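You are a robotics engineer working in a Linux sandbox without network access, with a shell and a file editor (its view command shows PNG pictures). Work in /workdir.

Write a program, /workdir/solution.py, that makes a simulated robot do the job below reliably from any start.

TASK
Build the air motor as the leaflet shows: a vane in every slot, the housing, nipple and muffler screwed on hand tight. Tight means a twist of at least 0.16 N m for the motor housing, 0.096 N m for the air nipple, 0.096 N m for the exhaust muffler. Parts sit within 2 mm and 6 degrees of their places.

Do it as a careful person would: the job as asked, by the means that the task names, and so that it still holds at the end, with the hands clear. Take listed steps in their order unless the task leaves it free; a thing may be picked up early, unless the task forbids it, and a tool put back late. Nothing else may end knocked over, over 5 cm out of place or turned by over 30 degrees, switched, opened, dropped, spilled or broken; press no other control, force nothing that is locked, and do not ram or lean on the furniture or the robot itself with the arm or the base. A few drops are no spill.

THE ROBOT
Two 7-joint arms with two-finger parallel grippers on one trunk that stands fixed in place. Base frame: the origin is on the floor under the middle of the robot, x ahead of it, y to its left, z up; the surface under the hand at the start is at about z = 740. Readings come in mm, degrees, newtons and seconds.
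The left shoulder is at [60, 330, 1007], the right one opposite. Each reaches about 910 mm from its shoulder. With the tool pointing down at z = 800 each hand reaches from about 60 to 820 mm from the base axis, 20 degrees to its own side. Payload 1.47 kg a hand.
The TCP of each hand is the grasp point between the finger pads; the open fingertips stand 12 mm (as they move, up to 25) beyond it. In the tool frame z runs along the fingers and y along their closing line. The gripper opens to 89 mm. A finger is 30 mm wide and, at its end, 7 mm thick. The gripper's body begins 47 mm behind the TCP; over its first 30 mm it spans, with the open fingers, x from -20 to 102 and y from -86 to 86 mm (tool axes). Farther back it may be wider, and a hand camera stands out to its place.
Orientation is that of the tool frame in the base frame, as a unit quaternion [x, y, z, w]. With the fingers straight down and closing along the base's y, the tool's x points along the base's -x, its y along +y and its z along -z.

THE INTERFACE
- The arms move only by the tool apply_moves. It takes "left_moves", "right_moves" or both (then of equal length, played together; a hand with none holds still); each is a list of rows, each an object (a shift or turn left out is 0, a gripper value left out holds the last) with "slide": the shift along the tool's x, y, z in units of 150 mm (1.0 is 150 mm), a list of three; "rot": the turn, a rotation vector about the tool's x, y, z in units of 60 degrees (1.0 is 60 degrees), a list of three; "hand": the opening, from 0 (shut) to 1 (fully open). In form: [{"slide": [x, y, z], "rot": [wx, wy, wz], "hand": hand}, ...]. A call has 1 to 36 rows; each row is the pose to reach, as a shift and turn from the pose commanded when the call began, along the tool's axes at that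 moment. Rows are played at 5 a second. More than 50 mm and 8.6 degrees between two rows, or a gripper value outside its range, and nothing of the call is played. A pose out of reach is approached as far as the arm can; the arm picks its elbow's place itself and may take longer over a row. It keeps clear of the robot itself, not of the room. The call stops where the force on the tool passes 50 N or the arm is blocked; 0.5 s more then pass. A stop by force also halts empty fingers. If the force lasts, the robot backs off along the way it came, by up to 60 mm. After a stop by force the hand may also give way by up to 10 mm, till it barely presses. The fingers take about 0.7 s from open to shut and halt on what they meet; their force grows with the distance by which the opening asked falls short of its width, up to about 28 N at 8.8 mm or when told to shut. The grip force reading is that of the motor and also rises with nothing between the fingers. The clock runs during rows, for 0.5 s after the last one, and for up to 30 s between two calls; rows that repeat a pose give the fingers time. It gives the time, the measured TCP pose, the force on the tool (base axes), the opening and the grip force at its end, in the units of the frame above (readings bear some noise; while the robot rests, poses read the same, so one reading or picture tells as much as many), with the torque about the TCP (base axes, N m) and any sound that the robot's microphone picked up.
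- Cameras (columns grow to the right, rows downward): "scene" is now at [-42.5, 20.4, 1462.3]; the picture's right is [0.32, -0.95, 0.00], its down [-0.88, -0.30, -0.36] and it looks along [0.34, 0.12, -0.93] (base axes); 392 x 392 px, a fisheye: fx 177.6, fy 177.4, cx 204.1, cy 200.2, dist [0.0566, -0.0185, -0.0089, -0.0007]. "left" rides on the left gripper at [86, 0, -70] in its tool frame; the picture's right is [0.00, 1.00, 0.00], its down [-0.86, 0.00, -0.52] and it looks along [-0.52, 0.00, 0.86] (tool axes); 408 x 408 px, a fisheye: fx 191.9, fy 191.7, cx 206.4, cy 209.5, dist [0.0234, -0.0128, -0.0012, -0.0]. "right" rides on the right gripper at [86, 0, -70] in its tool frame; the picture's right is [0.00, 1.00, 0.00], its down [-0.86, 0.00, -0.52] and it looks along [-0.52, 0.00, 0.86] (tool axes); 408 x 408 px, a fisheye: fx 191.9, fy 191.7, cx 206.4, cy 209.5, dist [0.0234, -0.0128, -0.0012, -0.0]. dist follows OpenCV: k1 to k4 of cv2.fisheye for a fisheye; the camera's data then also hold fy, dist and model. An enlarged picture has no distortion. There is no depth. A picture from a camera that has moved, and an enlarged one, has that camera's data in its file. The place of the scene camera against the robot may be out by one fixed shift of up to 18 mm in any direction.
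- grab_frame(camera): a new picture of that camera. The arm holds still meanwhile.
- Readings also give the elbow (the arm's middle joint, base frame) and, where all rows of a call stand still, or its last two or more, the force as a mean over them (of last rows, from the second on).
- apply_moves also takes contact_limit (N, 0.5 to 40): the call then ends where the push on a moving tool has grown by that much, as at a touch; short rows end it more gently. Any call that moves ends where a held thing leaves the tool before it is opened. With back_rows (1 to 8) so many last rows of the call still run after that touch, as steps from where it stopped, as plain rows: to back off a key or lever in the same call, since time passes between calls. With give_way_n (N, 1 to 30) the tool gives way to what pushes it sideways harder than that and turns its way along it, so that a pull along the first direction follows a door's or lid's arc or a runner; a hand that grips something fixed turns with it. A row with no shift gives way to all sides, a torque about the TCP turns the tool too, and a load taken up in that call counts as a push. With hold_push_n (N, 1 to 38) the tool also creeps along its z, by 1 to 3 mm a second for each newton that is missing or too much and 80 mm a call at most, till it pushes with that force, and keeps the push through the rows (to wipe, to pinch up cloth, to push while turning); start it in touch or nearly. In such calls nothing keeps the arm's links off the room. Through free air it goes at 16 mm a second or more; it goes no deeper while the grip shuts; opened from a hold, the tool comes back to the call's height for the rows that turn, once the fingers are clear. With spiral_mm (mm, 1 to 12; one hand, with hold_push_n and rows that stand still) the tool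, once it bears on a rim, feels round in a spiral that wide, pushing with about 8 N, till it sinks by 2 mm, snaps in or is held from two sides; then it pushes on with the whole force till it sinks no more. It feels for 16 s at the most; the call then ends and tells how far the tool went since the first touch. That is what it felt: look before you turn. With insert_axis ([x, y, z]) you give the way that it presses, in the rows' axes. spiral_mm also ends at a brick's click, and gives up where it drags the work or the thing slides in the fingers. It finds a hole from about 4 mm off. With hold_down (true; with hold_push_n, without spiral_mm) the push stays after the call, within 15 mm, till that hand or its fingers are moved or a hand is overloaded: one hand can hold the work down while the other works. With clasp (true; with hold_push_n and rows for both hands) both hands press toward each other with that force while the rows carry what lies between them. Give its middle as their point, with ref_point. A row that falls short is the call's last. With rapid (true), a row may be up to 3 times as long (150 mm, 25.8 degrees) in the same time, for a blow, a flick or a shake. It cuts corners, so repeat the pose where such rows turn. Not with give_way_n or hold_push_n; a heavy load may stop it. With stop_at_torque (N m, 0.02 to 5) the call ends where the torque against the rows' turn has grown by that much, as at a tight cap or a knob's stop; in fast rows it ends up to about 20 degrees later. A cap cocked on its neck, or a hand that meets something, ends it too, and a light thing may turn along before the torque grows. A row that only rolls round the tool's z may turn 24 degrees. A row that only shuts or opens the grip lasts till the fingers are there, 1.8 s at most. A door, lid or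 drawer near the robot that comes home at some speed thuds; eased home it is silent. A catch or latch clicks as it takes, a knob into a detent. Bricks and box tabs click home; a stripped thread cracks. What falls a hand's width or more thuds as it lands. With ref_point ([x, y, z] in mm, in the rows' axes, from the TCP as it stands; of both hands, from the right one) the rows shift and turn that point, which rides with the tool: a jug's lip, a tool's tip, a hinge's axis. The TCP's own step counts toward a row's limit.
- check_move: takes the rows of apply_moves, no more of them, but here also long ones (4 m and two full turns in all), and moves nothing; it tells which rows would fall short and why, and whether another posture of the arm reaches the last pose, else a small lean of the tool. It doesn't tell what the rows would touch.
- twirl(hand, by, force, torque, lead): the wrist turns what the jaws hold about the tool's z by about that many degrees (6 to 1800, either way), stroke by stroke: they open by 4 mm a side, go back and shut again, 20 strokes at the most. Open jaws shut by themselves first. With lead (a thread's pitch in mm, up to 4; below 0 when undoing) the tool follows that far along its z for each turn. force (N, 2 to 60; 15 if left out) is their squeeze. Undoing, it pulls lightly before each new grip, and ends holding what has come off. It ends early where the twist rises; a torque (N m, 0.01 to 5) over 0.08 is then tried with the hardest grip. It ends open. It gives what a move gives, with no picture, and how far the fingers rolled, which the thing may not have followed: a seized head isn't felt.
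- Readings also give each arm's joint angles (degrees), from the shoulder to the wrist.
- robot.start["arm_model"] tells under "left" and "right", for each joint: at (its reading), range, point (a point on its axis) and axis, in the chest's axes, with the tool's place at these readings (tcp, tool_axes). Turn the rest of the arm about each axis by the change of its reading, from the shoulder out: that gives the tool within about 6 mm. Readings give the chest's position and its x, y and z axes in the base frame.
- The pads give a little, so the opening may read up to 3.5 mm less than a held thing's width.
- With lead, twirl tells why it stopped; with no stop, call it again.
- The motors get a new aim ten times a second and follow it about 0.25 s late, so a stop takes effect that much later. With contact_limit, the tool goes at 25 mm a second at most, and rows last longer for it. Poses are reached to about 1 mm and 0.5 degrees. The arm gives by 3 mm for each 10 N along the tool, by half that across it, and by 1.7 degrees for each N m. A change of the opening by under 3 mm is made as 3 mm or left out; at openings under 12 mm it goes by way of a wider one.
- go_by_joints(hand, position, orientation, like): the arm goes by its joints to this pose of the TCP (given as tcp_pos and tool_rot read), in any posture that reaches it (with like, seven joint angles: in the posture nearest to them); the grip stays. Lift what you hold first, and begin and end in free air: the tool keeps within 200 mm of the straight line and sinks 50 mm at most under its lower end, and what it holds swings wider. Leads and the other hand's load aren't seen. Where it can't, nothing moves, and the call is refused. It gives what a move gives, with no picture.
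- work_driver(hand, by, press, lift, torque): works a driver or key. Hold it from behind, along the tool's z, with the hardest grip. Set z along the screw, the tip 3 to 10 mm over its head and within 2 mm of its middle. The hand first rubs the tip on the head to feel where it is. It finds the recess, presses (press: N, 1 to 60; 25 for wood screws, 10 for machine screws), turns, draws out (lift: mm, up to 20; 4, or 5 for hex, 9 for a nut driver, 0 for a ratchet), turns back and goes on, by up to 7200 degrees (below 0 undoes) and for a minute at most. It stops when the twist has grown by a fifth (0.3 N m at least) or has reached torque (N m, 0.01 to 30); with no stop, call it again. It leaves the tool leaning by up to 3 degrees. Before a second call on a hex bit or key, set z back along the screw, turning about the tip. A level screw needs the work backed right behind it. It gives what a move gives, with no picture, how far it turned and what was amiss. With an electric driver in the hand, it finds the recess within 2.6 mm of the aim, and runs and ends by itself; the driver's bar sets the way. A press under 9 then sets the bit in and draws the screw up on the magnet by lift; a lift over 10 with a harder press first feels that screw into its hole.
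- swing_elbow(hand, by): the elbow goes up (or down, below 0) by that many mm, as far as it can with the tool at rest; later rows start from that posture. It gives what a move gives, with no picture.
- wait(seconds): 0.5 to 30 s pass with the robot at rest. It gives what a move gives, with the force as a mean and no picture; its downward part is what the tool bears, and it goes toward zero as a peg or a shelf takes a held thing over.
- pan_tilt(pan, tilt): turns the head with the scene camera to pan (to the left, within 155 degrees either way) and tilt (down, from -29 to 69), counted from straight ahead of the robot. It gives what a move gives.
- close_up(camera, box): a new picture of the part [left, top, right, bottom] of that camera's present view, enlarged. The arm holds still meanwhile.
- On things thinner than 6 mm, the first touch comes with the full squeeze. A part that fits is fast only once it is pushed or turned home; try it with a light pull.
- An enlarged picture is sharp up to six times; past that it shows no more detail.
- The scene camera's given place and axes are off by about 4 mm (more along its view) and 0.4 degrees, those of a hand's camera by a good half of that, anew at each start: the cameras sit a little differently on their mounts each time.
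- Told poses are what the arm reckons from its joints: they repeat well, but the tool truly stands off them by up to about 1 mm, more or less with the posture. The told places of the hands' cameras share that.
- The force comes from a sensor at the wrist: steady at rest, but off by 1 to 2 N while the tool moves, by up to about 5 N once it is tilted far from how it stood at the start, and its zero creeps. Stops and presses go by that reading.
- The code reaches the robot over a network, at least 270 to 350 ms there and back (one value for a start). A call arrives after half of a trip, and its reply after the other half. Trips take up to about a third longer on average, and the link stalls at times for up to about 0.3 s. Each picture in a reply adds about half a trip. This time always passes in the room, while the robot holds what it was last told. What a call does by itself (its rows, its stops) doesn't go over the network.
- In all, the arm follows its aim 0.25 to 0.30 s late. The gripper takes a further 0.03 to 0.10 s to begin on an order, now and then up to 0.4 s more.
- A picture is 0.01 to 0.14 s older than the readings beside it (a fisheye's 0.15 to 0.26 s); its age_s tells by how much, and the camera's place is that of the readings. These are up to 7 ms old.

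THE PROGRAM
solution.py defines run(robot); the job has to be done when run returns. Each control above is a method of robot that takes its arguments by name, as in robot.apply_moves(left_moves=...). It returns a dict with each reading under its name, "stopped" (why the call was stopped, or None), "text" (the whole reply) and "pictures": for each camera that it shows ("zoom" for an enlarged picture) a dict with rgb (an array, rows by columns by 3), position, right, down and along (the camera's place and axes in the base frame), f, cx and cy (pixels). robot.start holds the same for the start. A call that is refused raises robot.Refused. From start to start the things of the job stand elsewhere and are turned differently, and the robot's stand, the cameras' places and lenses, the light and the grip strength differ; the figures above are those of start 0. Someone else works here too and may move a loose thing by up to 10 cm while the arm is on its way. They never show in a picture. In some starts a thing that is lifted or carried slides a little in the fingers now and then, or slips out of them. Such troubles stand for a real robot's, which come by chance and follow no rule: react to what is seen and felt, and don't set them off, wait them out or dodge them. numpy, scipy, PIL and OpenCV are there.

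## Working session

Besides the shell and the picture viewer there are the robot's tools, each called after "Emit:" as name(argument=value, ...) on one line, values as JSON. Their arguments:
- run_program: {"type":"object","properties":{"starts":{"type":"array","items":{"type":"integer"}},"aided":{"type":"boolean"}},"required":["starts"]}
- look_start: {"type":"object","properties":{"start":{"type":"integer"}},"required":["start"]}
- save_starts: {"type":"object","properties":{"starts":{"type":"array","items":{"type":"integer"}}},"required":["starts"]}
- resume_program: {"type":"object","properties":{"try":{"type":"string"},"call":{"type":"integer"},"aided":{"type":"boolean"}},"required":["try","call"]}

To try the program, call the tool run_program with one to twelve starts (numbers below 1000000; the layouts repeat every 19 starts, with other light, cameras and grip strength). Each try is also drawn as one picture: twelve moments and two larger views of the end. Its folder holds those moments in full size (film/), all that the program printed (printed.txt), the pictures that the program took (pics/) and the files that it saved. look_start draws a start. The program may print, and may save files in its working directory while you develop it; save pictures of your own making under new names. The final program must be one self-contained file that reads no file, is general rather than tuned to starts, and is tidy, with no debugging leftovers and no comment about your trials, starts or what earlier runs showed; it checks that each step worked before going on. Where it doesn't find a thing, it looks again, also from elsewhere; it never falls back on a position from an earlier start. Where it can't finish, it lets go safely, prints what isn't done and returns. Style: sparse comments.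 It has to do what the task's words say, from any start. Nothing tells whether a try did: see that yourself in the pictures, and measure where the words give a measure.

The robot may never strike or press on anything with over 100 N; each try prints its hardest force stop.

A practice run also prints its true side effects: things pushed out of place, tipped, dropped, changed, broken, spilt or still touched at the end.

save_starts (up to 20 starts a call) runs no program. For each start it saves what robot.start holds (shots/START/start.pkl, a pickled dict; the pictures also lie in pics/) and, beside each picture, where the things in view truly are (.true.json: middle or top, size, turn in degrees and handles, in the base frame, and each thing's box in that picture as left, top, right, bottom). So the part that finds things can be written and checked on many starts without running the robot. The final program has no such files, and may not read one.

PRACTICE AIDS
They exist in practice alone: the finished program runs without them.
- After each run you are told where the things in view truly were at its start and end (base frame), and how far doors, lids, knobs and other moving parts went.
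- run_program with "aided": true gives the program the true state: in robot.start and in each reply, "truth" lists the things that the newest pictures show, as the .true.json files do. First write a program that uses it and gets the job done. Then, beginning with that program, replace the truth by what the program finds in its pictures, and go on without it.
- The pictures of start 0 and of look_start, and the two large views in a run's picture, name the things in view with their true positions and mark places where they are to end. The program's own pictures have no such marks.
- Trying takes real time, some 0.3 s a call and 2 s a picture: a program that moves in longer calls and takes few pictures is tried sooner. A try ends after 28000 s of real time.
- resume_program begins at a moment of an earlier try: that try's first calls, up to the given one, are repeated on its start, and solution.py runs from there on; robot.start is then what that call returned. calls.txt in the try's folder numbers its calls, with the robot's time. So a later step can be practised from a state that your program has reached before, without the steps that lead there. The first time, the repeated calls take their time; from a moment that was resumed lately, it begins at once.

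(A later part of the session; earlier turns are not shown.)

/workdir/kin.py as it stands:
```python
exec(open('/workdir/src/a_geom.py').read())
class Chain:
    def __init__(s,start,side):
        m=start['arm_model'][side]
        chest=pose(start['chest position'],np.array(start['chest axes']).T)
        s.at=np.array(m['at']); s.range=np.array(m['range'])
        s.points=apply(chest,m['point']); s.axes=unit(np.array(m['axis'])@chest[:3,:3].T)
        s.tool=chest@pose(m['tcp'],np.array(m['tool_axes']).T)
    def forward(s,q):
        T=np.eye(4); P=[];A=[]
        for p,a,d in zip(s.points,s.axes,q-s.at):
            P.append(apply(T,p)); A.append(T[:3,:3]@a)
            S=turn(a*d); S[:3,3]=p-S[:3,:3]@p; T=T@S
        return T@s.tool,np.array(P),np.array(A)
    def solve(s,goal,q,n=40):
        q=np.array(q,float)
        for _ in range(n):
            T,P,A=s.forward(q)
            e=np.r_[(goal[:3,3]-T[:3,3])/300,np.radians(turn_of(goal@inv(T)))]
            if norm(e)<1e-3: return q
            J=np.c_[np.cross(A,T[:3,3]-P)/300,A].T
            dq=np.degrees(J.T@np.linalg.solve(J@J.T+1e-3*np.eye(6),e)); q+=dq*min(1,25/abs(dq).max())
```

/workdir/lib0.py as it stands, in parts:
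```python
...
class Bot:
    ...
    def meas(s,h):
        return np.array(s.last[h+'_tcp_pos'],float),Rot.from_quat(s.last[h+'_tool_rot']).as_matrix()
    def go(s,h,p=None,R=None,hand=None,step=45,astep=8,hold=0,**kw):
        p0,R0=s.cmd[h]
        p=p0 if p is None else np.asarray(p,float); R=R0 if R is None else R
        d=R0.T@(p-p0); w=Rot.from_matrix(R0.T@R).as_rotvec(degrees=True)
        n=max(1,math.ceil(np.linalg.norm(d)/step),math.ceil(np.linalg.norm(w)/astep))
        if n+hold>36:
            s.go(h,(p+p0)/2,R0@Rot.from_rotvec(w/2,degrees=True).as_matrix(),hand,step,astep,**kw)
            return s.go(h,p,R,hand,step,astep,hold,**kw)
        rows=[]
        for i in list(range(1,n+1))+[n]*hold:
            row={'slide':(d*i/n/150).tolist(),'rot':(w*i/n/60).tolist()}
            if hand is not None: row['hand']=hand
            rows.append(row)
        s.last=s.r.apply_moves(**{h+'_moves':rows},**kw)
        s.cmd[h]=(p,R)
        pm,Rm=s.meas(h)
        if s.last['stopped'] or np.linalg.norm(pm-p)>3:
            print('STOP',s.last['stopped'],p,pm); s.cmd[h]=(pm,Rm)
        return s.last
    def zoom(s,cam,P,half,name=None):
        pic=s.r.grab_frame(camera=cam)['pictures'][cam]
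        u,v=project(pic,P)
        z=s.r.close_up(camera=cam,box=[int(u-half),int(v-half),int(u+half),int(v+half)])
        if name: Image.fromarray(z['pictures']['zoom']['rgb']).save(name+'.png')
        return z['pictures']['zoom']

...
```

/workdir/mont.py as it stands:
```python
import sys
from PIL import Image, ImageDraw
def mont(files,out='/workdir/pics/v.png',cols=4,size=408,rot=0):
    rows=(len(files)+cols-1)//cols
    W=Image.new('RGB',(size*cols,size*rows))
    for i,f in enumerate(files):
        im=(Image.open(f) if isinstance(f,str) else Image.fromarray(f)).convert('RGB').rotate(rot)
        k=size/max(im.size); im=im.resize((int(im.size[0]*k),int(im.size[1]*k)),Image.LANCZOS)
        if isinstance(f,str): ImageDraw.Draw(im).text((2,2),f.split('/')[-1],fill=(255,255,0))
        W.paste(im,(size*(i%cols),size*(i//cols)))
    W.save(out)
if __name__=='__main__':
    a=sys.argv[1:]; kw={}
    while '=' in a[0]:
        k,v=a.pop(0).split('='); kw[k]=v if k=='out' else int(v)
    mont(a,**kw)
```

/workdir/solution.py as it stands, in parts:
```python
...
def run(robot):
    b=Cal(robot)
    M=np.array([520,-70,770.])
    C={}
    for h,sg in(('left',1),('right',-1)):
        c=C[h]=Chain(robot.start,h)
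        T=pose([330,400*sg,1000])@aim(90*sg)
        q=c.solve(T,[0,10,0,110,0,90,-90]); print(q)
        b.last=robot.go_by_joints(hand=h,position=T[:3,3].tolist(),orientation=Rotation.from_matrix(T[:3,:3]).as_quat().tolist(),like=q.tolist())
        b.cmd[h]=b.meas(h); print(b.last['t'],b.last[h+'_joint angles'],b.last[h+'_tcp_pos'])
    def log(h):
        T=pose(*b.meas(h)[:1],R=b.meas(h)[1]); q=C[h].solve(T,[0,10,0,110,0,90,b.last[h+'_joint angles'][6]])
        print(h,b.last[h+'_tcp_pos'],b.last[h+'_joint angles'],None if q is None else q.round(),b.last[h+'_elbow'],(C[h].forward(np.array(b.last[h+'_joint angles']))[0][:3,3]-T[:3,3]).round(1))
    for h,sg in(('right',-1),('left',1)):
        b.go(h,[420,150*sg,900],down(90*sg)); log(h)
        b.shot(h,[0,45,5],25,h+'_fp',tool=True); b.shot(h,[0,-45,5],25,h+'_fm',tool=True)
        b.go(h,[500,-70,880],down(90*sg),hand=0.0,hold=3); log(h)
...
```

View /workdir/pics/w.png

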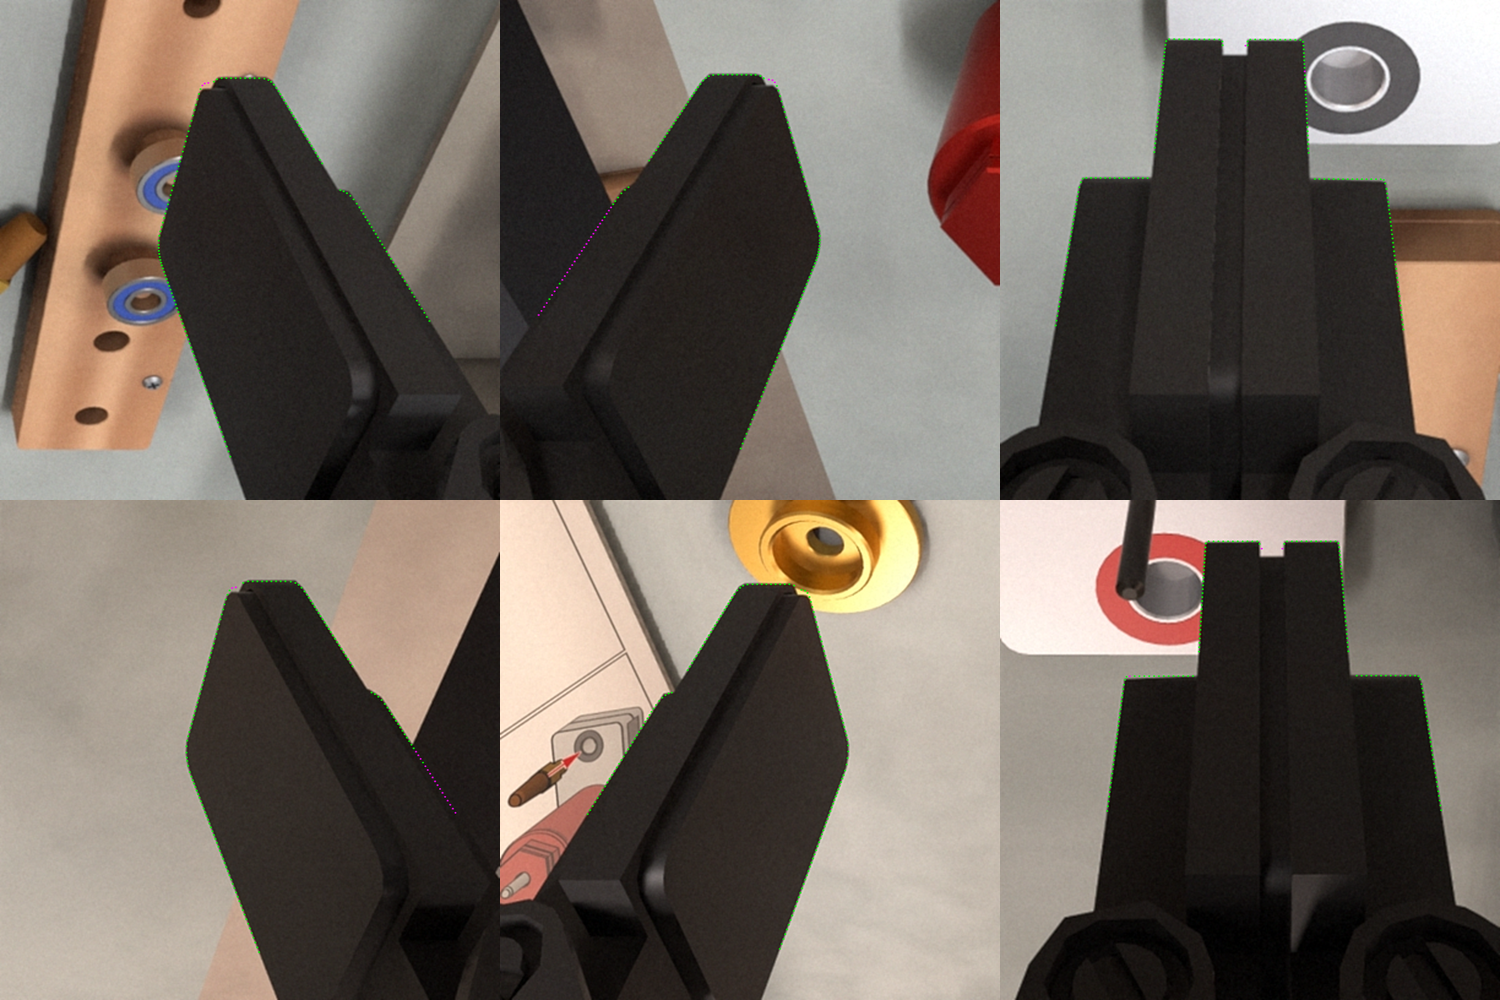

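```bash
mkdir -p /workdir/old && cd /workdir && mv c[1-9].py c[178].pkl old/ && cp cal.py lib0.py kin.py old/
cat > src/a_geom.py <<'E'
"""Builds the air motor with two arms, guided by edge models of the parts in the hand cameras."""
import math
from functools import lru_cache, reduce
from itertools import product

import cv2
import numpy as np
from scipy.spatial.transform import Rotation

inv = np.linalg.inv
norm = np.linalg.norm
X, Y, Z = np.eye(3)


class Trouble(Exception):
    """A step did not work and may be tried again."""


# ---------------------------------------------------------------- poses (4 x 4, mm and degrees)

def pose(p=(0, 0, 0), R=np.eye(3)):
    T = np.eye(4)
    T[:3, :3], T[:3, 3] = R, p
    return T


def shift(x=0.0, y=0.0, z=0.0):
    return pose((x, y, z))


def turn(vector):
    return pose(R=cv2.Rodrigues(np.radians(np.asarray(vector, float)))[0])


def turn_of(T):
    return Rotation.from_matrix(T[:3, :3]).as_rotvec(degrees=True)


def spot(T):
    return T[:3, 3]


def apply(T, points):
    return np.asarray(points, float) @ T[:3, :3].T + spot(T)


def unit(v):
    return v / (norm(v, axis=-1, keepdims=True) + 1e-12)


def angle(a, b):
    return math.degrees(math.acos(np.clip(unit(a) @ unit(b), -1, 1)))


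def heading(v):
    return math.degrees(math.atan2(v[1], v[0]))


def tilt(T):
    return angle(T[:3, 2], Z)


def wrap(degrees, period=360):
    return (degrees + period / 2) % period - period / 2


def aim(yaw=0.0, pitch=0.0):
    """Tool turned downward; at yaw 0 the camera is on the -x side and pitch leans the fingers to +x."""
    return turn(Z * yaw) @ turn(Y * (180 - pitch))


def yaw_of(tool):
    return heading(tool[:3, 1]) - 90


def grid(*axes):
    return np.stack(np.meshgrid(*axes, indexing='ij'), -1).reshape(-1, len(axes))
E
cat > src/b_shapes.py <<'E'


# ---------------------------------------------------------------- shapes

def largest(*values):
    return reduce(np.maximum, values)


class Shape:
    """A thing in its own frame: solids for sight lines and clearance, edges for finding it in pictures."""

    def __init__(self, name, height=0.0, radius=0.0, period=360):
        self.name, self.height, self.radius, self.period = name, height, radius, period
        self.solids, self.flanks, self.edges = [], [], []

    def tube(self, r, z0, z1, top=None, bore=-99, x=0.0, bore_x=0.0, outlined=True):
        top = r if top is None else top
        self.solids.append(lambda a, b, c: largest(np.hypot(a - x, b) - np.interp(c, (z0, z1), (r, top)),
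                                                   bore - np.hypot(a - bore_x, b), z0 - c, c - z1))
        if outlined:
            self.flanks.append((x, r, z0, top, z1))
        return self

    def block(self, xs, ys, zs):
        self.solids.append(lambda a, b, c: largest(xs[0] - a, a - xs[1], ys[0] - b, b - ys[1], zs[0] - c, c - zs[1]))
        return self

    def hexagon(self, across, z0, z1, levels):
        self.solids.append(lambda a, b, c: largest(np.maximum(abs(b), abs(a) * 0.866 + abs(b) * 0.5) - across / 2,
                                                   z0 - c, c - z1))
        corners = [turn(Z * 60 * k)[:3, 0] * across / math.sqrt(3) for k in range(7)]
        for a, b in zip(corners, corners[1:]):
            for z in levels:
                self.line(a + Z * z, b + Z * z)
            self.line(a + Z * z0, a + Z * z1)
        return self

    def ring(self, z, *radii, x=0.0):
        for r in radii:
            a = np.linspace(0, 2 * np.pi, int(14 + 3 * r), endpoint=False)
            self.edges.append(np.c_[x + r * np.cos(a), r * np.sin(a), z + 0 * a, -np.sin(a), np.cos(a), 0 * a])
        return self

    def line(self, a, b, step=1.3):
        self.edges.append(line(a, b, step))
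        return self

    def distance(self, points):
        return reduce(np.minimum, [solid(*np.moveaxis(points, -1, 0)) for solid in self.solids])

    def outline(self, eye):
        """Points and directions of all edges, with the flanks of round solids as seen from eye."""
        rows = list(self.edges)
        for x, r0, z0, r1, z1 in self.flanks:
            d = eye - X * x
            lean = (r0 + (r1 - r0) * (d[2] - z0) / (z1 - z0)) / (norm(d[:2]) + 1e-6)
            for side in (-1, 1) if abs(lean) < 0.9 else ():
                out = turn(Z * (heading(d) + side * math.degrees(math.acos(lean))))[:3, 0]
                rows.append(line(X * x + out * r0 + Z * z0, X * x + out * r1 + Z * z1, 1.3 + r0 / 25))
        return np.vstack(rows)


def line(a, b, step):
    a, b = np.array(a, float), np.array(b, float)
    n = max(1, int(norm(b - a) / step))
    along = (np.arange(n)[:, None] + 1) / (n + 1)
    return np.c_[a + along * (b - a), np.tile(unit(b - a), (n, 1))]


# Heights above the manifold's foot; its x axis points to the dowel pin and the red IN port.
DECK, BOSS, PIN_TOP, PIN_X, PORT_X = 22.0, 34.0, 74.8, 24.65, 66.15


def manifold_shape():
    s = Shape('manifold', BOSS, 86).block((-82, 82), (-33, 33), (0, DECK))
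    s.tube(29, DECK, BOSS, bore=13.1, outlined=False).tube(2, BOSS, PIN_TOP, x=PIN_X).ring(BOSS, 28.68, 14.15)
    for k in (-1, 1):
        s.ring(DECK, 13.15, 7.3, x=k * PORT_X)
        s.line((-77, k * 32.85, DECK), (77, k * 32.85, DECK), 2.5).line((k * 81.9, -28, DECK), (k * 81.9, 28, DECK), 2.5)
    return s


def rotor_shape():
    s = Shape('rotor', 79.4, 20, 60).tube(5, 0, 7.6, outlined=False).tube(20, 7.6, 43.2).tube(4.95, 43.2, 78.3)
    s.ring(79.4, 3.6)
    for k in range(6):
        T = turn(Z * 60 * k)
        s.line(*apply(T, [(8.83, -2.05, 43.2), (8.83, 2.05, 43.2)]), 1.0)
        for y in (-2.05, 2.05):
            s.line(*apply(T, [(8.83, y, 43.2), (19.6, y, 43.2)]), 1.0)
        a = np.radians(np.linspace(10, 50, 8) + 60 * k)
        s.edges.append(np.c_[19.7 * np.cos(a), 19.7 * np.sin(a), 43.2 + 0 * a, -np.sin(a), np.cos(a), 0 * a])
    return s


def vane_shape():
    s = Shape('vane', 35.6, 5.2, 180).block((-5, 5), (-1.5, 1.5), (0, 35.6))
    for k, z in product((-1, 1), (0, 35.6)):
        s.line((-5, 1.5 * k, z), (5, 1.5 * k, z), 0.9).line((5 * k, -1.5, z), (5 * k, 1.5, z), 0.5)
    for x, y in product((-5, 5), (-1.5, 1.5)):
        s.line((x, y, 0), (x, y, 35.6))
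    return s


def fitting_shape(name, height):
    s = Shape(name, height, 10, 60).tube(6.1, 1, 9.1).ring(0, 5.1).ring(1, 6.1)
    return s.hexagon(17, 9.2, 20.3, (9.2, 20.3))


MANIFOLD = manifold_shape()
BEARING = Shape('bearing', 8, 13, 0).tube(13, 0, 8, bore=5).ring(8, 12.66, 11.0, 6.91, 5.23)
LINER = (Shape('liner', 36, 28.9).tube(28.85, 0, 36, bore=23.5, bore_x=-3.04)
         .ring(36, 28.85).ring(36, 23.5, x=-3.04).ring(36, 2.63, x=PIN_X).ring(0, 28.85))
ROTOR = rotor_shape()
VANE = vane_shape()
PLATE = (Shape('end plate', 14.2, 28.9).tube(28.8, 0, 6, bore=5.4, outlined=False).tube(16.4, 6, 14.2, bore=13.1)
         .ring(6, 28.52, 5.9).ring(14.2, 16.13, 14.09).ring(6, 2.68, x=PIN_X))
HOUSING = (Shape('housing', 68.6, 32.4, 60).tube(32.35, 0, 56).hexagon(44.6, 56, 68.6, (68.6,))
           .ring(68.6, 6.47).ring(55.5, 32.35).ring(0, 32.35))
NIPPLE = (fitting_shape('nipple', 44.5).tube(5.8, 20.3, 27.8).tube(4.2, 29.4, 32.7).tube(5.5, 34.7, 37.8)
          .tube(4, 39.7, 44.5).ring(27.8, 5.8).ring(34.7, 5.5).ring(37.8, 5.5).ring(44.5, 4))
MUFFLER = fitting_shape('muffler', 42.5).tube(7.75, 20.3, 40.2, top=6.2).tube(6.2, 40.2, 42.5, top=4.5).ring(42.5, 4.5)


def tip(opening):
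    """How far the fingertips stand beyond the TCP."""
    return math.sqrt(55 ** 2 - (opening / 2 - 9.03) ** 2) - 29.84


def open_fingers_shape():
    s = Shape('fingers')
    for k in (-1, 1):
        s.line((-13.5, 44.06 * k, -16), (-13.5, 44.06 * k, 6)).line((-9, 44.06 * k, 10), (9, 44.06 * k, 10))
        s.line((17.5, 50.44 * k, -6), (17.5, 50.44 * k, 5)).line((9.5, 57.3 * k, -17), (9.5, 57.3 * k, -5))
        s.line((16.2, 46.2 * k, 9.35), (16.2, 49.9 * k, 9.35), 0.4)
    return s


OPEN_FINGERS = open_fingers_shape()


@lru_cache(maxsize=None)
def fingers_shape(opening):
    s, h, end = Shape('fingers', 0, 110), opening / 2, tip(opening)
    s.solids.append(lambda a, b, c: largest(np.hypot(np.maximum(abs(a) - 12, 0), np.maximum(c - end + 5, 0)) - 5,
                                            h - abs(b), abs(b) - h - 6))
    s.solids.append(lambda a, b, c: largest(abs(a) - 9.5, h + 5 - abs(b), abs(b) - h - 13, c - end + 8))
    return s


@lru_cache(maxsize=None)
def hand_points(opening):
    """The surface of fingers, links, gripper body, camera and wrist in the tool frame."""
    h, end, span = opening / 2, tip(opening), np.linspace
    corner = [(k * (11.5 + 5 * math.cos(a)), end - 5 + 5 * math.sin(a)) for k in (-1, 1) for a in span(0, np.pi / 2, 5)]
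    plate = np.r_[corner, grid(span(-9, 9, 7), [end]), grid(span(-16.5, 16.5, 11), end - span(5, 38, 11))]
    side = np.vstack([np.insert(plate, 1, y, 1) for y in (h, h + 6)]
                     + [grid(span(-9.5, 9.5, 5), [h + 13], end - span(8, 40, 9)),
                        grid(span(-18, 18, 4), span(h, h + 20, 4), [end - 40]),
                        grid(span(-18, 18, 4), span(8, 57 + 0.33 * opening, 9), [-24, -38])])
    a = span(0, 2 * np.pi, 24, endpoint=False)
    wrist = [np.c_[48 * np.cos(a), 48 * np.sin(a), z + 0 * a] for z in span(-110, -290, 8)]
    return np.vstack([side, side * [1, -1, 1], grid(span(-21, 21, 5), span(-55, 55, 11), [-47, -75, -100]),
                      grid(span(30, 103, 7), span(-25, 25, 5), [-47, -75, -100]), *wrist])
E
cat > src/c_vision.py <<'E'


# ---------------------------------------------------------------- pictures

class View:
    """An enlarged picture with its camera's pose."""

    def __init__(self, picture, camera):
        self.rgb, self.camera = picture['rgb'], camera
        self.f, self.centre = picture['f'], np.array([picture['cx'], picture['cy']])
        self.size = self.rgb.shape[0]
        self.image = cv2.GaussianBlur(self.rgb.astype(np.float32), (0, 0), 0.8)
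        gx, gy = (cv2.Sobel(self.image, cv2.CV_32F, *d) / 8 for d in ((1, 0), (0, 1)))
        self.slope = np.sqrt((gx * gx + gy * gy).sum(2))
        self.grain = max(0.6, float(np.percentile(self.slope, 30)))
        doubled = np.dstack([(gx * gx - gy * gy).sum(2), 2 * (gx * gy).sum(2)])
        self.flow = doubled / (self.slope ** 2 + (4 * self.grain) ** 2)[..., None]

    def project(self, points):
        Q = (points - spot(self.camera)) @ self.camera[:3, :3]
        return self.centre + self.f * Q[..., :2] / np.maximum(Q[..., 2:], 1)

    def on_level(self, pixels, z):
        rays = np.insert((pixels - self.centre) / self.f, 2, 1, -1) @ self.camera[:3, :3].T
        return spot(self.camera) + rays * (z - self.camera[2, 3]) / np.minimum(rays[..., 2:], -0.05)

    def scale(self, point):
        """Pixels per mm at a point."""
        return self.f / max(30, (point - spot(self.camera)) @ self.camera[:3, 2])

    def shows(self, pixels, margin=3):
        return ((pixels > margin) & (pixels < self.size - 1 - margin)).all(-1)

    def colour(self, points):
        return np.median(sample(self.image, self.project(np.asarray(points))[None])[0], 0)

    def edges(self, shape, T, others=()):
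        """The shape's edge points (and directions) that neither it nor the others hide."""
        eye = apply(inv(T), spot(self.camera))
        rows = shape.outline(eye)
        rows = rows[self.shows(self.project(apply(T, rows[:, :3])), -20)]
        sight = rows[:, None, :3] + unit(eye - rows[:, :3])[:, None] * SIGHT[:, None]
        clear = np.ones(len(rows), bool)
        if shape.solids and len(rows):
            clear = shape.distance(sight).min(1) > -0.25
        for other, S in others:
            if clear.any() and norm(spot(S) - spot(T)) < shape.radius + other.radius + 120:
                clear[clear] = (other.distance(apply(inv(S) @ T, sight[clear])) > SIGHT_GAP).all(1)
        return rows[clear]

    def trace(self, rows, T):
        """Edge points in the base frame, their pixels and the edges' normals in the picture."""
        points = apply(T, rows[:, :3])
        pixels = self.project(points)
        along = unit(self.project(points + 0.1 * rows[:, 3:] @ T[:3, :3].T) - pixels)
        return points, pixels, along[:, ::-1] * [1, -1]

    def nearest_edges(self, pixels, normals, reach):
        """Offset along each normal to the best edge in reach, and whether there is one."""
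        steps = np.arange(-math.ceil(reach) - 1, math.ceil(reach) + 1.1, 0.5)
        across = pixels[:, None] + steps[:, None] * normals[:, None]
        along = (normals[:, ::-1] * [1, -1])[:, None]
        profile = sum(sample(self.image, across + k * along) for k in (-2, -1, 0, 1, 2)) / 5
        g, steps = norm(profile[:, 2:] - profile[:, :-2], axis=2), steps[2:-2]
        a, b, c = g[:, :-2], g[:, 1:-1], g[:, 2:]
        worth = np.where((b > a) & (b >= c) & (b > 2.5 * self.grain), np.sqrt(b) * np.exp(-(steps / reach) ** 2), 0)
        best = np.arange(len(pixels)), worth.argmax(1)
        a, b, c = a[best], b[best], c[best]
        offsets = steps[best[1]] + 0.25 * (a - c) / np.minimum(a - 2 * b + c, -1e-6)
        return offsets, (worth[best] > 0) & self.shows(pixels)

    def match(self, rows, T, shifts, blur=0.0):
        """How well the picture's edges run along the model's (-1 to 1), for each shift of it."""
        points, _, normals = self.trace(rows, T)
        flow = cv2.GaussianBlur(self.flow, (0, 0), blur) if blur > 0.7 else self.flow
        pixels = self.project(points + shifts[:, None])
        doubled = np.c_[normals[:, 0] ** 2 - normals[:, 1] ** 2, 2 * normals.prod(1)]
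        return ((sample(flow, pixels) * doubled).sum(2) * self.shows(pixels)).mean(1)


SIGHT = 0.8 + 110 * np.linspace(0, 1, 50) ** 1.6
SIGHT_GAP = np.minimum(SIGHT / 4 - 0.5, 0.8)


def sample(image, pixels):
    pixels = pixels.astype(np.float32)
    return cv2.remap(image, pixels[..., 0], pixels[..., 1], cv2.INTER_LINEAR, borderMode=cv2.BORDER_REPLICATE)


def fit(views, shape, T, spread, others=(), reach=2.0, prior=None, axes=np.eye(3)):
    """Pose that lays the shape's edges on the pictures' edges, and how well they agree.

    spread says how far (along and about the given axes) the shape's middle may lie from the prior pose."""
    prior = T if prior is None else prior
    middle = Z * shape.height / 2
    frame = np.kron(np.eye(2), axes)
    stiffness = frame @ np.diag(1 / np.square(spread)) @ frame.T
    for k, part in enumerate((1, 0.7, 0.5, 0.35, 0.25, 0.15, 0, 0)):
        if k in (0, 3, 6):
            seen = [(view, view.edges(shape, T, others)) for view in views]
            seen = [(view, rows) for view, rows in seen if len(rows) > 8]
        if not seen:
            return T, 0.0
        centre, slopes, misses, widths = apply(T, middle), [], [], []
        for view, rows in seen:
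            points, pixels, normals = view.trace(rows, T)
            width = float(np.clip(part * reach * view.scale(centre), 2, 30))
            offsets, found = view.nearest_edges(pixels, normals, width)
            g = np.stack([((view.project(points + 0.01 * e) - pixels) * normals).sum(1) * 100 for e in np.eye(3)], 1)
            slopes.append(np.c_[g, np.radians(np.cross(points - centre, g))][found])
            misses.append(offsets[found])
            widths.append(np.full(found.sum(), width / 3))
        J, miss, width = np.vstack(slopes), np.concatenate(misses), np.concatenate(widths)
        off = np.r_[centre - apply(prior, middle), turn_of(T @ inv(prior))]
        step = np.zeros(6)
        for _ in range(4):
            weight = 25 / (len(miss) + 30) / (1 + ((miss - J @ step) / width) ** 2)
            step = np.linalg.solve(J.T @ (weight[:, None] * J) + stiffness, J.T @ (weight * miss) - stiffness @ off)
        T = pose(centre + step[:3]) @ turn(step[3:]) @ pose(-centre) @ T
    return T, float(np.mean([view.match(rows, T, np.zeros((1, 3)))[0] for view, rows in seen]))


def search(view, shape, guesses, shifts, others=(), blur=1.0, keep=3):
    """The best few of the guessed poses, each at its best shift, with their scores."""
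    found = []
    for T in guesses:
        rows = view.edges(shape, T, others)
        if len(rows) > 12:
            scores = view.match(rows[::1 + len(rows) // 160], T, shifts, blur * view.scale(spot(T)))
            found.append((scores.max(), pose(shifts[scores.argmax()]) @ T))
    return sorted(found, key=lambda item: -item[0])[:keep]


def disc(radius, step):
    points = grid(*[np.arange(-(radius // step), radius // step + 1) * step] * 2, [0])
    return points[norm(points, axis=1) <= radius]


def locate(view, shape, guesses, radius, spread, others=()):
    """Pose and score of a shape that stands within radius of one of the guesses."""
    step = max(0.6, radius / 14)
    starts = search(view, shape, guesses, disc(radius, step), others, step / 2)
    fits = [fit([view], shape, T, spread, others, 0.6 + step) for _, T in starts]
    return max(fits, key=lambda item: item[1], default=(guesses[0], 0.0))
E
cat > src/d_arm.py <<'E'


# ---------------------------------------------------------------- arms

FULL_OPENING = 89.0
CAMERA_MOUNT = pose((85.6, 0, -70.2)) @ turn(Y * -31.3) @ turn(Z * 90)
EASY_POSTURE = np.array([0, 10, 0, 110, 0, 90, 0.0])


class Chain:
    """The kinematics of one arm."""

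    def __init__(self, start, side):
        model = start['arm_model'][side]
        chest = pose(start['chest position'], np.array(start['chest axes']).T)
        self.at, self.limits = np.array(model['at']), np.array(model['range'])
        self.points = apply(chest, model['point'])
        self.axes = unit(np.array(model['axis']) @ chest[:3, :3].T)
        self.tool = chest @ pose(model['tcp'], np.array(model['tool_axes']).T)
        self.shoulder = self.points[0]

    def forward(self, joints):
        T, points, axes = np.eye(4), [], []
        for point, axis, change in zip(self.points, self.axes, joints - self.at):
            points.append(apply(T, point))
            axes.append(T[:3, :3] @ axis)
            S = turn(axis * change)
            S[:3, 3] = point - S[:3, :3] @ point
            T = T @ S
        return T @ self.tool, np.array(points), np.array(axes)

    def solve(self, goal):
        """Joint angles for a tool pose, or None where it is out of reach."""
        joints = EASY_POSTURE.copy()
        T, _, axes = self.forward(joints)
        joints[0] = heading(spot(goal) - self.shoulder) * axes[0, 2]
        joints[6] = wrap(yaw_of(goal) - yaw_of(T) - joints[0] * axes[0, 2]) * np.sign(axes[6, 2])
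        for _ in range(25):
            T, points, axes = self.forward(joints)
            error = np.r_[(spot(goal) - spot(T)) / 300, np.radians(turn_of(goal @ inv(T)))]
            if norm(error) < 2e-3:
                joints[6] = wrap(joints[6])
                return joints
            J = np.c_[np.cross(axes, spot(T) - points) / 300, axes].T
            change = np.degrees(J.T @ np.linalg.solve(J @ J.T + 1e-3 * np.eye(6), error))
            joints += change * min(1, 25 / abs(change).max())
        return None

    def slack(self, goal):
        """Degrees left to the nearest joint limit; below 0 where the pose is not well within reach."""
        joints = self.solve(pose(8 * unit((spot(goal) - self.shoulder) * [1, 1, 0])) @ goal)
        if joints is None:
            return -1.0
        return min((joints - self.limits[:, 0]).min(), (self.limits[:, 1] - joints).min())


class Arm:
    def __init__(self, link, side):
        self.link, self.side, self.sign = link, side, 1 if side == 'left' else -1
        self.chain = Chain(link.reading, side)
        self.mount = CAMERA_MOUNT
        self.lens = link.reading['pictures'][side]
        self.home = pose((300, 450 * self.sign, 1000)) @ aim(90 * self.sign)

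    def read(self, name):
        return np.array(self.link.reading[f'{self.side}_{name}'], float)

    @property
    def tool(self):
        return pose(self.read('tcp_pos'), Rotation.from_quat(self.read('tool_rot')).as_matrix())

    @property
    def opening(self):
        return float(self.read('opening'))

    def fingers(self, opening=None):
        return fingers_shape(round(self.opening if opening is None else opening)), self.tool

    def look(self, point, radius):
        """An enlarged picture of the sphere about a point."""
        Q = apply(inv(self.tool @ self.mount), point)
        middle = np.array([self.lens['cx'], self.lens['cy']]) + unit(Q[:2]) * self.lens['f'] * math.radians(angle(Q, Z))
        size = self.lens['rgb'].shape[0]
        half = int(np.clip(self.lens['f'] * math.atan2(radius, norm(Q)), 34, size / 2 - 1))
        u, v = np.clip(middle, half, size - half).astype(int).tolist()
        reply = self.link.robot.close_up(camera=self.side, box=[u - half, v - half, u + half, v + half])
        return View(reply['pictures']['zoom'], self.tool @ self.mount)

    def calibrate(self):
        """Finds where the camera really sits from the outline of the open fingers."""
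        tool = self.tool
        views = [self.look(apply(tool, (0, y, 2)), 26) for y in (-47, 47)]
        shifts = grid(*[np.arange(-9, 9.1, 1.0)] * 3) @ tool[:3, :3].T
        scores = sum(view.match(view.edges(OPEN_FINGERS, tool), tool, shifts, 4) for view in views)
        T, score = fit(views, OPEN_FINGERS, pose(shifts[scores.argmax()]) @ tool, (9, 9, 9, 1e-3, 1e-3, 1e-3), reach=1.2)
        if score > 0.7:
            self.mount = inv(T) @ tool @ self.mount
        return score > 0.7

    def play(self, poses, opening=None, **options):
        """Runs through the poses, one a row; True unless the move was stopped."""
        for first in range(0, len(poses), 36):
            base = inv(poses[first - 1] if first else self.tool)
            rows = [{'slide': (spot(base @ T) / 150).tolist(), 'rot': (turn_of(base @ T) / 60).tolist()}
                    for T in poses[first:first + 36]]
            if opening is not None:
                for row in rows:
                    row['hand'] = min(1.0, opening / FULL_OPENING)
            if self.link.call('apply_moves', **{f'{self.side}_moves': rows}, **options)['stopped']:
                return False
        return True

    def route(self, start, goal, step=45.0):
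        """Rows from pose to pose, turning the way that keeps the last joint within its range."""
        spin = wrap(yaw_of(goal) - yaw_of(start))
        ends = [self.chain.solve(T) for T in (start, goal)] if abs(spin) > 25 else [None]
        if all(joints is not None for joints in ends):
            wrist = (ends[1][6] - ends[0][6]) * self.sign
            spin = wrist + wrap(spin - wrist)
        lean = turn_of(inv(turn(Z * spin) @ start) @ goal)
        way = spot(goal) - spot(start)
        count = max(1, math.ceil(norm(way) / step), math.ceil((abs(spin) + norm(lean)) / 8))
        return [pose(spot(start) + t * way, (turn(Z * spin * t) @ start @ turn(lean * t))[:3, :3])
                for t in np.arange(1, count + 1) / count]

    def move(self, goal, opening=None, step=45.0, rest=0, **options):
        return self.play(self.route(self.tool, goal, step) + [goal] * rest, opening, **options)

    def settle(self, goal, within=0.2, tries=4, **options):
        """Repeats a move till the readings agree with it, since the joints ignore very small steps."""
        for _ in range(tries):
            error = spot(goal) - spot(self.tool)
            if norm(error * [1, 1, 0.5]) < within and norm(turn_of(inv(self.tool) @ goal)) < 0.35:
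                break
            if not self.move(goal, rest=1, **options):
                return False
        return True

    def grip(self, opening):
        self.play([self.tool], opening)
        return self.opening

    def unfold(self):
        """Goes to the waiting place, in the posture with the widest reach."""
        self.link.call('go_by_joints', hand=self.side, position=spot(self.home).tolist(),
                       orientation=Rotation.from_matrix(self.home[:3, :3]).as_quat().tolist(),
                       like=self.chain.solve(self.home).tolist())


class Link:
    """The robot and its latest readings."""

    def __init__(self, robot):
        self.robot, self.reading = robot, robot.start

    def call(self, name, **arguments):
        self.reading = getattr(self.robot, name)(**arguments)
        return self.reading
E
cat > dev.py <<'E'
"""development helpers: load src pieces into a namespace, draw fits"""
import glob,pickle,sys,os
def source():
    return ''.join(open(f).read() for f in sorted(glob.glob('/workdir/src/[a-z]_*.py')))
def load(ns):
    for f in sorted(glob.glob('/workdir/src/[a-z]_*.py')): exec(compile(open(f).read(),f,'exec'),ns)
    exec(compile(open('/workdir/devtools.py').read(),'devtools','exec'),ns)
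E
cat > devtools.py <<'E'
import pickle
from PIL import Image
np.set_printoptions(precision=2,suppress=True,linewidth=200)
def show(T): return f'[{T[0,3]:.2f} {T[1,3]:.2f} {T[2,3]:.2f}] h{heading(T[:3,0]):.1f} z({np.degrees(T[0,2]):.1f},{np.degrees(T[1,2]):.1f})'
def draw(view,items,k=2,others=(),text=None):
    im=cv2.resize(view.rgb,None,fx=k,fy=k,interpolation=cv2.INTER_CUBIC)
    for i,(shape,T) in enumerate(items):
        rows=view.edges(shape,T,[o for j,o in enumerate(items) if j!=i]+list(others))
        if not len(rows): continue
        P,uv,n=view.trace(rows,T); off,ok=view.nearest_edges(uv,n,2)
        for p,o,e in zip(uv,ok,off):
            cv2.circle(im,tuple(((p+.5)*k*16-8).astype(int).tolist()),14,(0,255,0) if o and abs(e)<1 else (255,0,255),-1,cv2.LINE_AA,4)
    if text: cv2.putText(im,text,(4,12*k),0,.4*k,(255,255,0),1,cv2.LINE_AA)
    return im
def dump(view): return (dict(rgb=view.rgb,f=view.f,cx=view.centre[0],cy=view.centre[1]),view.camera)
E
cat > t1.py <<'E'
import dev; dev.load(globals())
from mont import mont
import time
m,D=pickle.load(open('runs/007_start1/data.pkl','rb'))
st=pickle.load(open('shots/1/start.pkl','rb'))
class R:
    start=st
    def close_up(s,camera,box): print(box); return {'pictures':{'zoom':s.q.pop(0)}}
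r=R(); link=Link(r); ims=[]
print(CAMERA_MOUNT.T)
for h in('right','left'):
    a=Arm(Link(r),h); d={x['name']:x for x in D}
    a.link.reading=d[h+'_fp']['read']; r.q=[d[h+'_fm']['pic'],d[h+'_fp']['pic']]
    t=time.time(); print(a.calibrate(),spot(a.mount),time.time()-t)
    for n in('_fm','_fp'): ims.append(draw(View(d[h+n]['pic'],a.tool@a.mount),[(OPEN_FINGERS,a.tool)]))
    for k in range(10):
        x=d[f'{h}_m{k}']; a.link.reading=x['read']; v=View(x['pic'],a.tool@a.mount); t=time.time()
        T,s=locate(v,MANIFOLD,[shift(525,-63,740)@turn(Z*y) for y in(85,90,95)],15,(20,20,3,.2,.2,10),[a.fingers()])
        print(k,show(T),round(s,2),round(v.grain,2),round(time.time()-t,2),a.chain.solve(a.tool).round(),a.read('joint angles').round())
        if k in(0,4,): ims.append(draw(v,[(MANIFOLD,T)],others=[a.fingers()]))
mont(ims,size=480)
E
python3 t1.py
```

```text
[[  0.     1.     0.     0.  ]
 [ -0.85   0.    -0.52   0.  ]
 [ -0.52   0.     0.85   0.  ]
 [ 85.6    0.   -70.2    1.  ]]
[88, 228, 168, 308]
[243, 228, 323, 308]
True [ 85.42   2.51 -69.97] 0.11295795440673828
0 [519.94 -70.38 739.77] h89.7 z(-0.0,0.0) 0.92 1.46 0.09 [  31.   14.    0.  115.   -0.   52. -149.] [   2.   16.   30.  115.  -10.   52. -142.]
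1 [519.83 -70.51 739.84] h89.8 z(-0.0,0.0) 0.91 1.45 0.09 [  27.   27.   -0.   94.    9.   77. -157.] [   2.   30.   30.   94.   -5.   77. -147.]
2 [520.15 -70.01 739.80] h89.6 z(-0.0,-0.0) 0.91 1.51 0.08 [  30.   14.    0.  115.   -0.   51. -104.] [  8.  15.  24. 115.  -8.  52. -99.]
3 [520.36 -70.13 739.48] h89.6 z(-0.0,-0.0) 0.86 1.58 0.08 [ 37.  22.   0. 102. -17.  69. -45.] [ 24.  23.  15. 102. -23.  71. -41.]
4 [519.99 -70.09 739.49] h89.6 z(-0.0,-0.0) 0.89 1.51 0.08 [ 31.  14.   0. 115.  -1.  52. -59.] [ 13.  14.  18. 115.  -6.  52. -55.]
5 [519.76 -70.21 739.49] h89.7 z(0.0,0.0) 0.9 1.47 0.08 [  22.    9.   -0.  126.   44.   42. -100.] [ -2.  10.  25. 126.  38.  39. -97.]
6 [520.36 -70.22 739.35] h89.6 z(-0.0,0.0) 0.89 1.54 0.08 [ 31.  14.   0. 115.  -0.  52. -14.] [ 16.  14.  15. 115.  -5.  52. -11.]
7 [520.35 -70.28 739.40] h89.7 z(-0.0,0.0) 0.93 1.54 0.08 [ 30.  14.   0. 115.  -0.  52.  31.] [ 21.  14.  10. 115.  -3.  52.  33.]
8 [520.25 -70.46 739.39] h89.6 z(0.0,-0.0) 0.93 1.5 0.08 [ 31.  14.   0. 115.  -0.  52.  76.] [ 25.  14.   5. 115.  -2.  51.  77.]
9 [520.28 -70.45 739.61] h89.6 z(0.0,-0.0) 0.88 1.47 0.08 [ 30.  14.   0. 115.  -0.  52. 121.] [ 30.  14.   1. 115.  -0.  52. 121.]
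[88, 228, 168, 308]
[243, 228, 323, 308]
True [ 86.57  -0.44 -74.71] 0.1044921875
0 [519.68 -70.04 740.24] h89.9 z(-0.0,0.0) 0.91 1.35 0.08 [  42.   28.   -0.   93.    0.   58. -138.] [  12.   34.   38.   92.  -23.   61. -124.]
1 [519.76 -70.13 740.39] h90.0 z(-0.0,0.0) 0.92 1.34 0.08 [  37.   43.    0.   68.   12.   85. -145.] [  15.   49.   38.   68.  -14.   85. -131.]
2 [520.03 -69.70 740.38] h90.0 z(-0.0,0.0) 0.93 1.37 0.08 [ 42.  28.  -0.  93.  -0.  58. -93.] [ 19.  32.  29.  92. -17.  60. -82.]
3 [520.77 -69.37 740.30] h89.8 z(-0.0,-0.0) 0.84 1.44 0.08 [ 48.  42.  -0.  70. -13.  83. -39.] [ 38.  43.  15.  69. -23.  85. -34.]
4 [520.56 -69.44 740.45] h89.8 z(-0.0,-0.0) 0.88 1.34 0.08 [ 42.  28.  -0.  93.  -0.  58. -48.] [ 25.  30.  21.  93. -12.  59. -40.]
5 [519.90 -69.42 739.98] h90.1 z(-0.0,0.0) 0.94 1.31 0.08 [ 32.  20.   5. 113.  40.  35. -84.] [  2.  24.  38. 114.  19.  30. -70.]
6 [520.45 -68.78 740.04] h90.0 z(-0.0,-0.0) 0.92 1.33 0.08 [42. 28. -0. 93. -0. 58. -2.] [32. 29. 13. 93. -8. 59.  2.]
7 [519.84 -68.44 739.93] h90.1 z(-0.0,-0.0) 0.93 1.38 0.08 [42. 29. -0. 92. -0. 59. 42.] [38. 29.  5. 92. -3. 59. 44.]
8 [519.30 -68.70 739.94] h90.0 z(0.0,-0.0) 0.9 1.36 0.08 [42. 29. -0. 93. -0. 59. 87.] [44. 29. -2. 93.  1. 58. 87.]
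9 [519.22 -69.09 739.61] h89.9 z(0.0,0.0) 0.9 1.34 0.08 [ 42.  29.  -0.  92.  -0.  59. 132.] [ 50.  29. -10.  92.   5.  59. 129.]
```

View /workdir/pics/v.png

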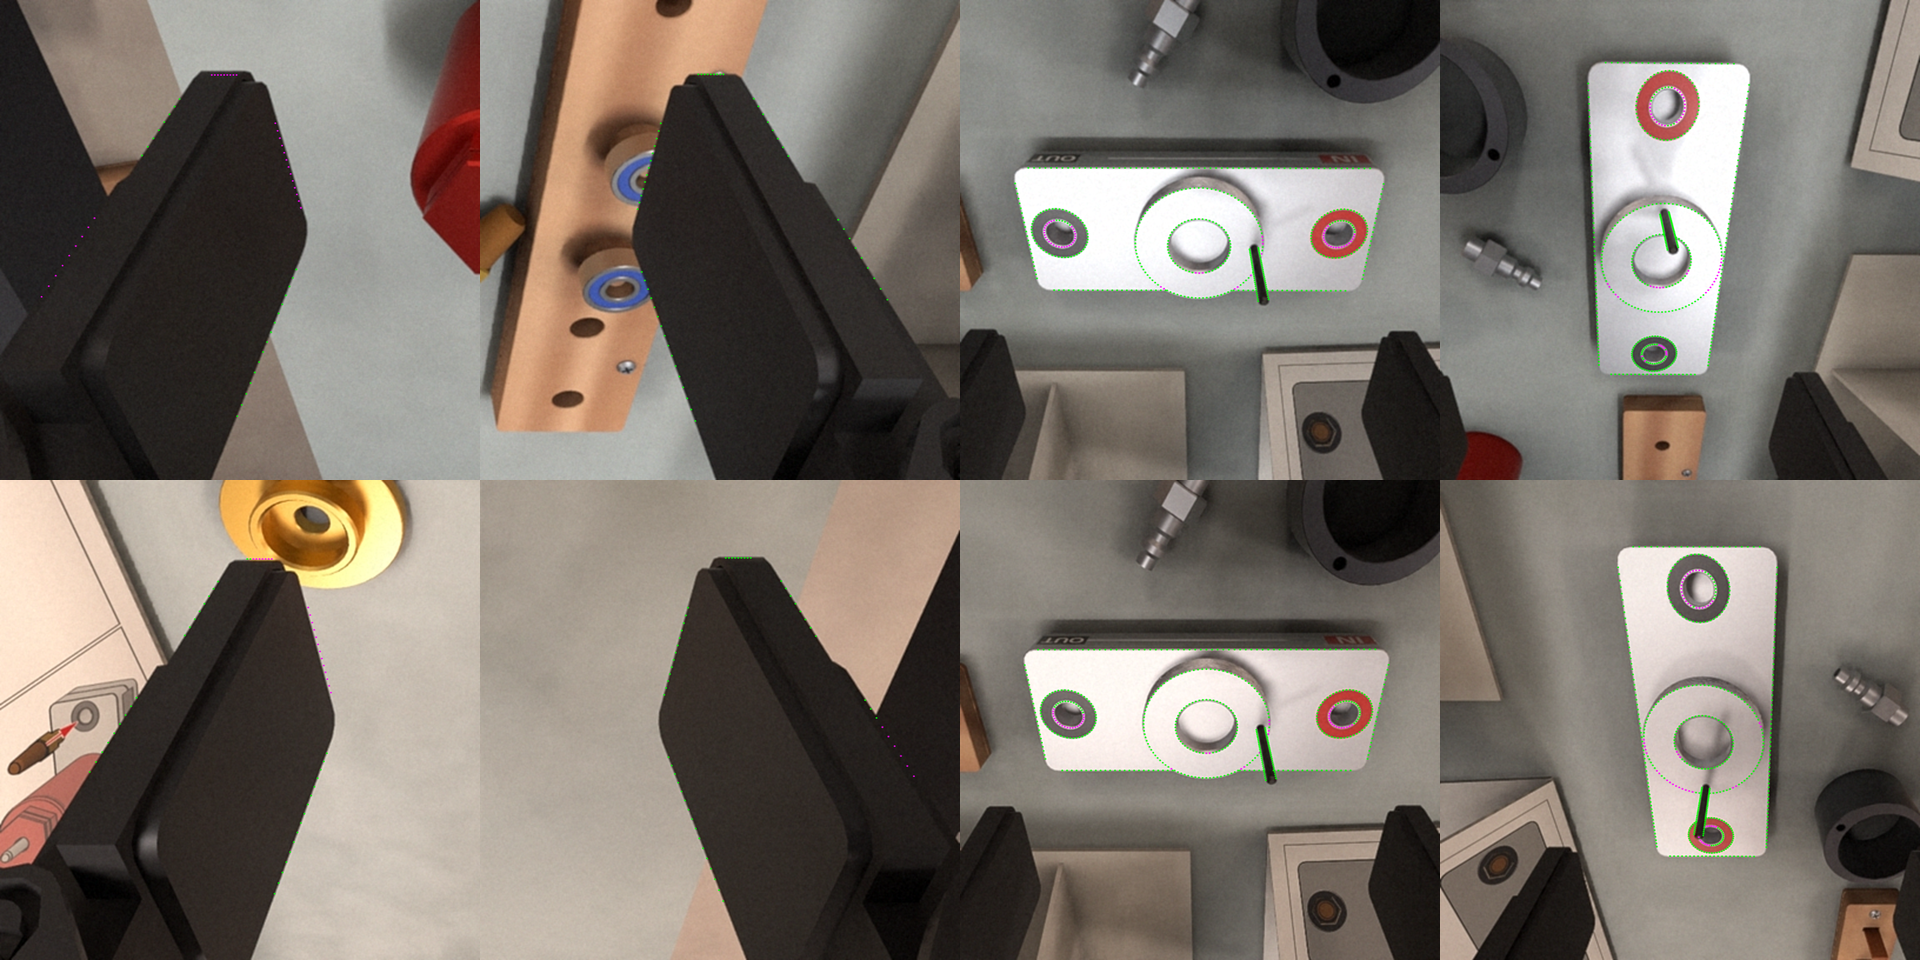

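```bash
cd /workdir && cat > solution.py <<'E'
import sys; sys.path.insert(0,'/workdir')
import dev; dev.load(globals())
LAY={0:(670,-20),1:(520,-70),2:(620,-20),3:(720,-70),4:(570,130),5:(570,130),6:(570,30),7:(620,130),8:(520,30),9:(620,-70),10:(670,130),11:(570,80),12:(520,-20),13:(620,30),14:(520,80),16:(520,80),15:(620,80),17:(620,-20),18:(670,80)}
def which(start):
    best=[]
    for s in range(19):
        d=pickle.load(open(f'/workdir/shots/{s}/start.pkl','rb'))
        best.append(sum(norm(np.array(d[k])-start[k]) for k in('left_tcp_pos','right_tcp_pos')))
    return int(np.argmin(best))
def run(robot):
    link=Link(robot); arms=[Arm(link,s) for s in('left','right')]
    s=which(robot.start); MX,MY=LAY[s]; out=[]
    def shot(a,name,p,r):
        v=a.look(np.array(p,float),r); out.append((name,a.side,dump(v),a.tool,a.mount))
    for a in arms: a.unfold()
    for a in arms:
        if a.side=='left':
            a.move(shift(520,-30,1060)@aim(90),rest=2); shot(a,'first',(600,20,740),280)
        for k,dy in enumerate((80,320)):
            a.move(shift(MX-55,MY+dy*a.sign,985)@aim(90*a.sign),rest=2)
            if k==0:
                for y in(-47,47): shot(a,'finger',apply(a.tool,(0,y,2)),26)
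            shot(a,'survey',(MX-45,MY+(dy+0)*a.sign,740),215)
        a.move(a.home)
    pickle.dump((s,out),open('data.pkl','wb')); print(s,link.reading['t'])
E
```

```text
(no output)
```

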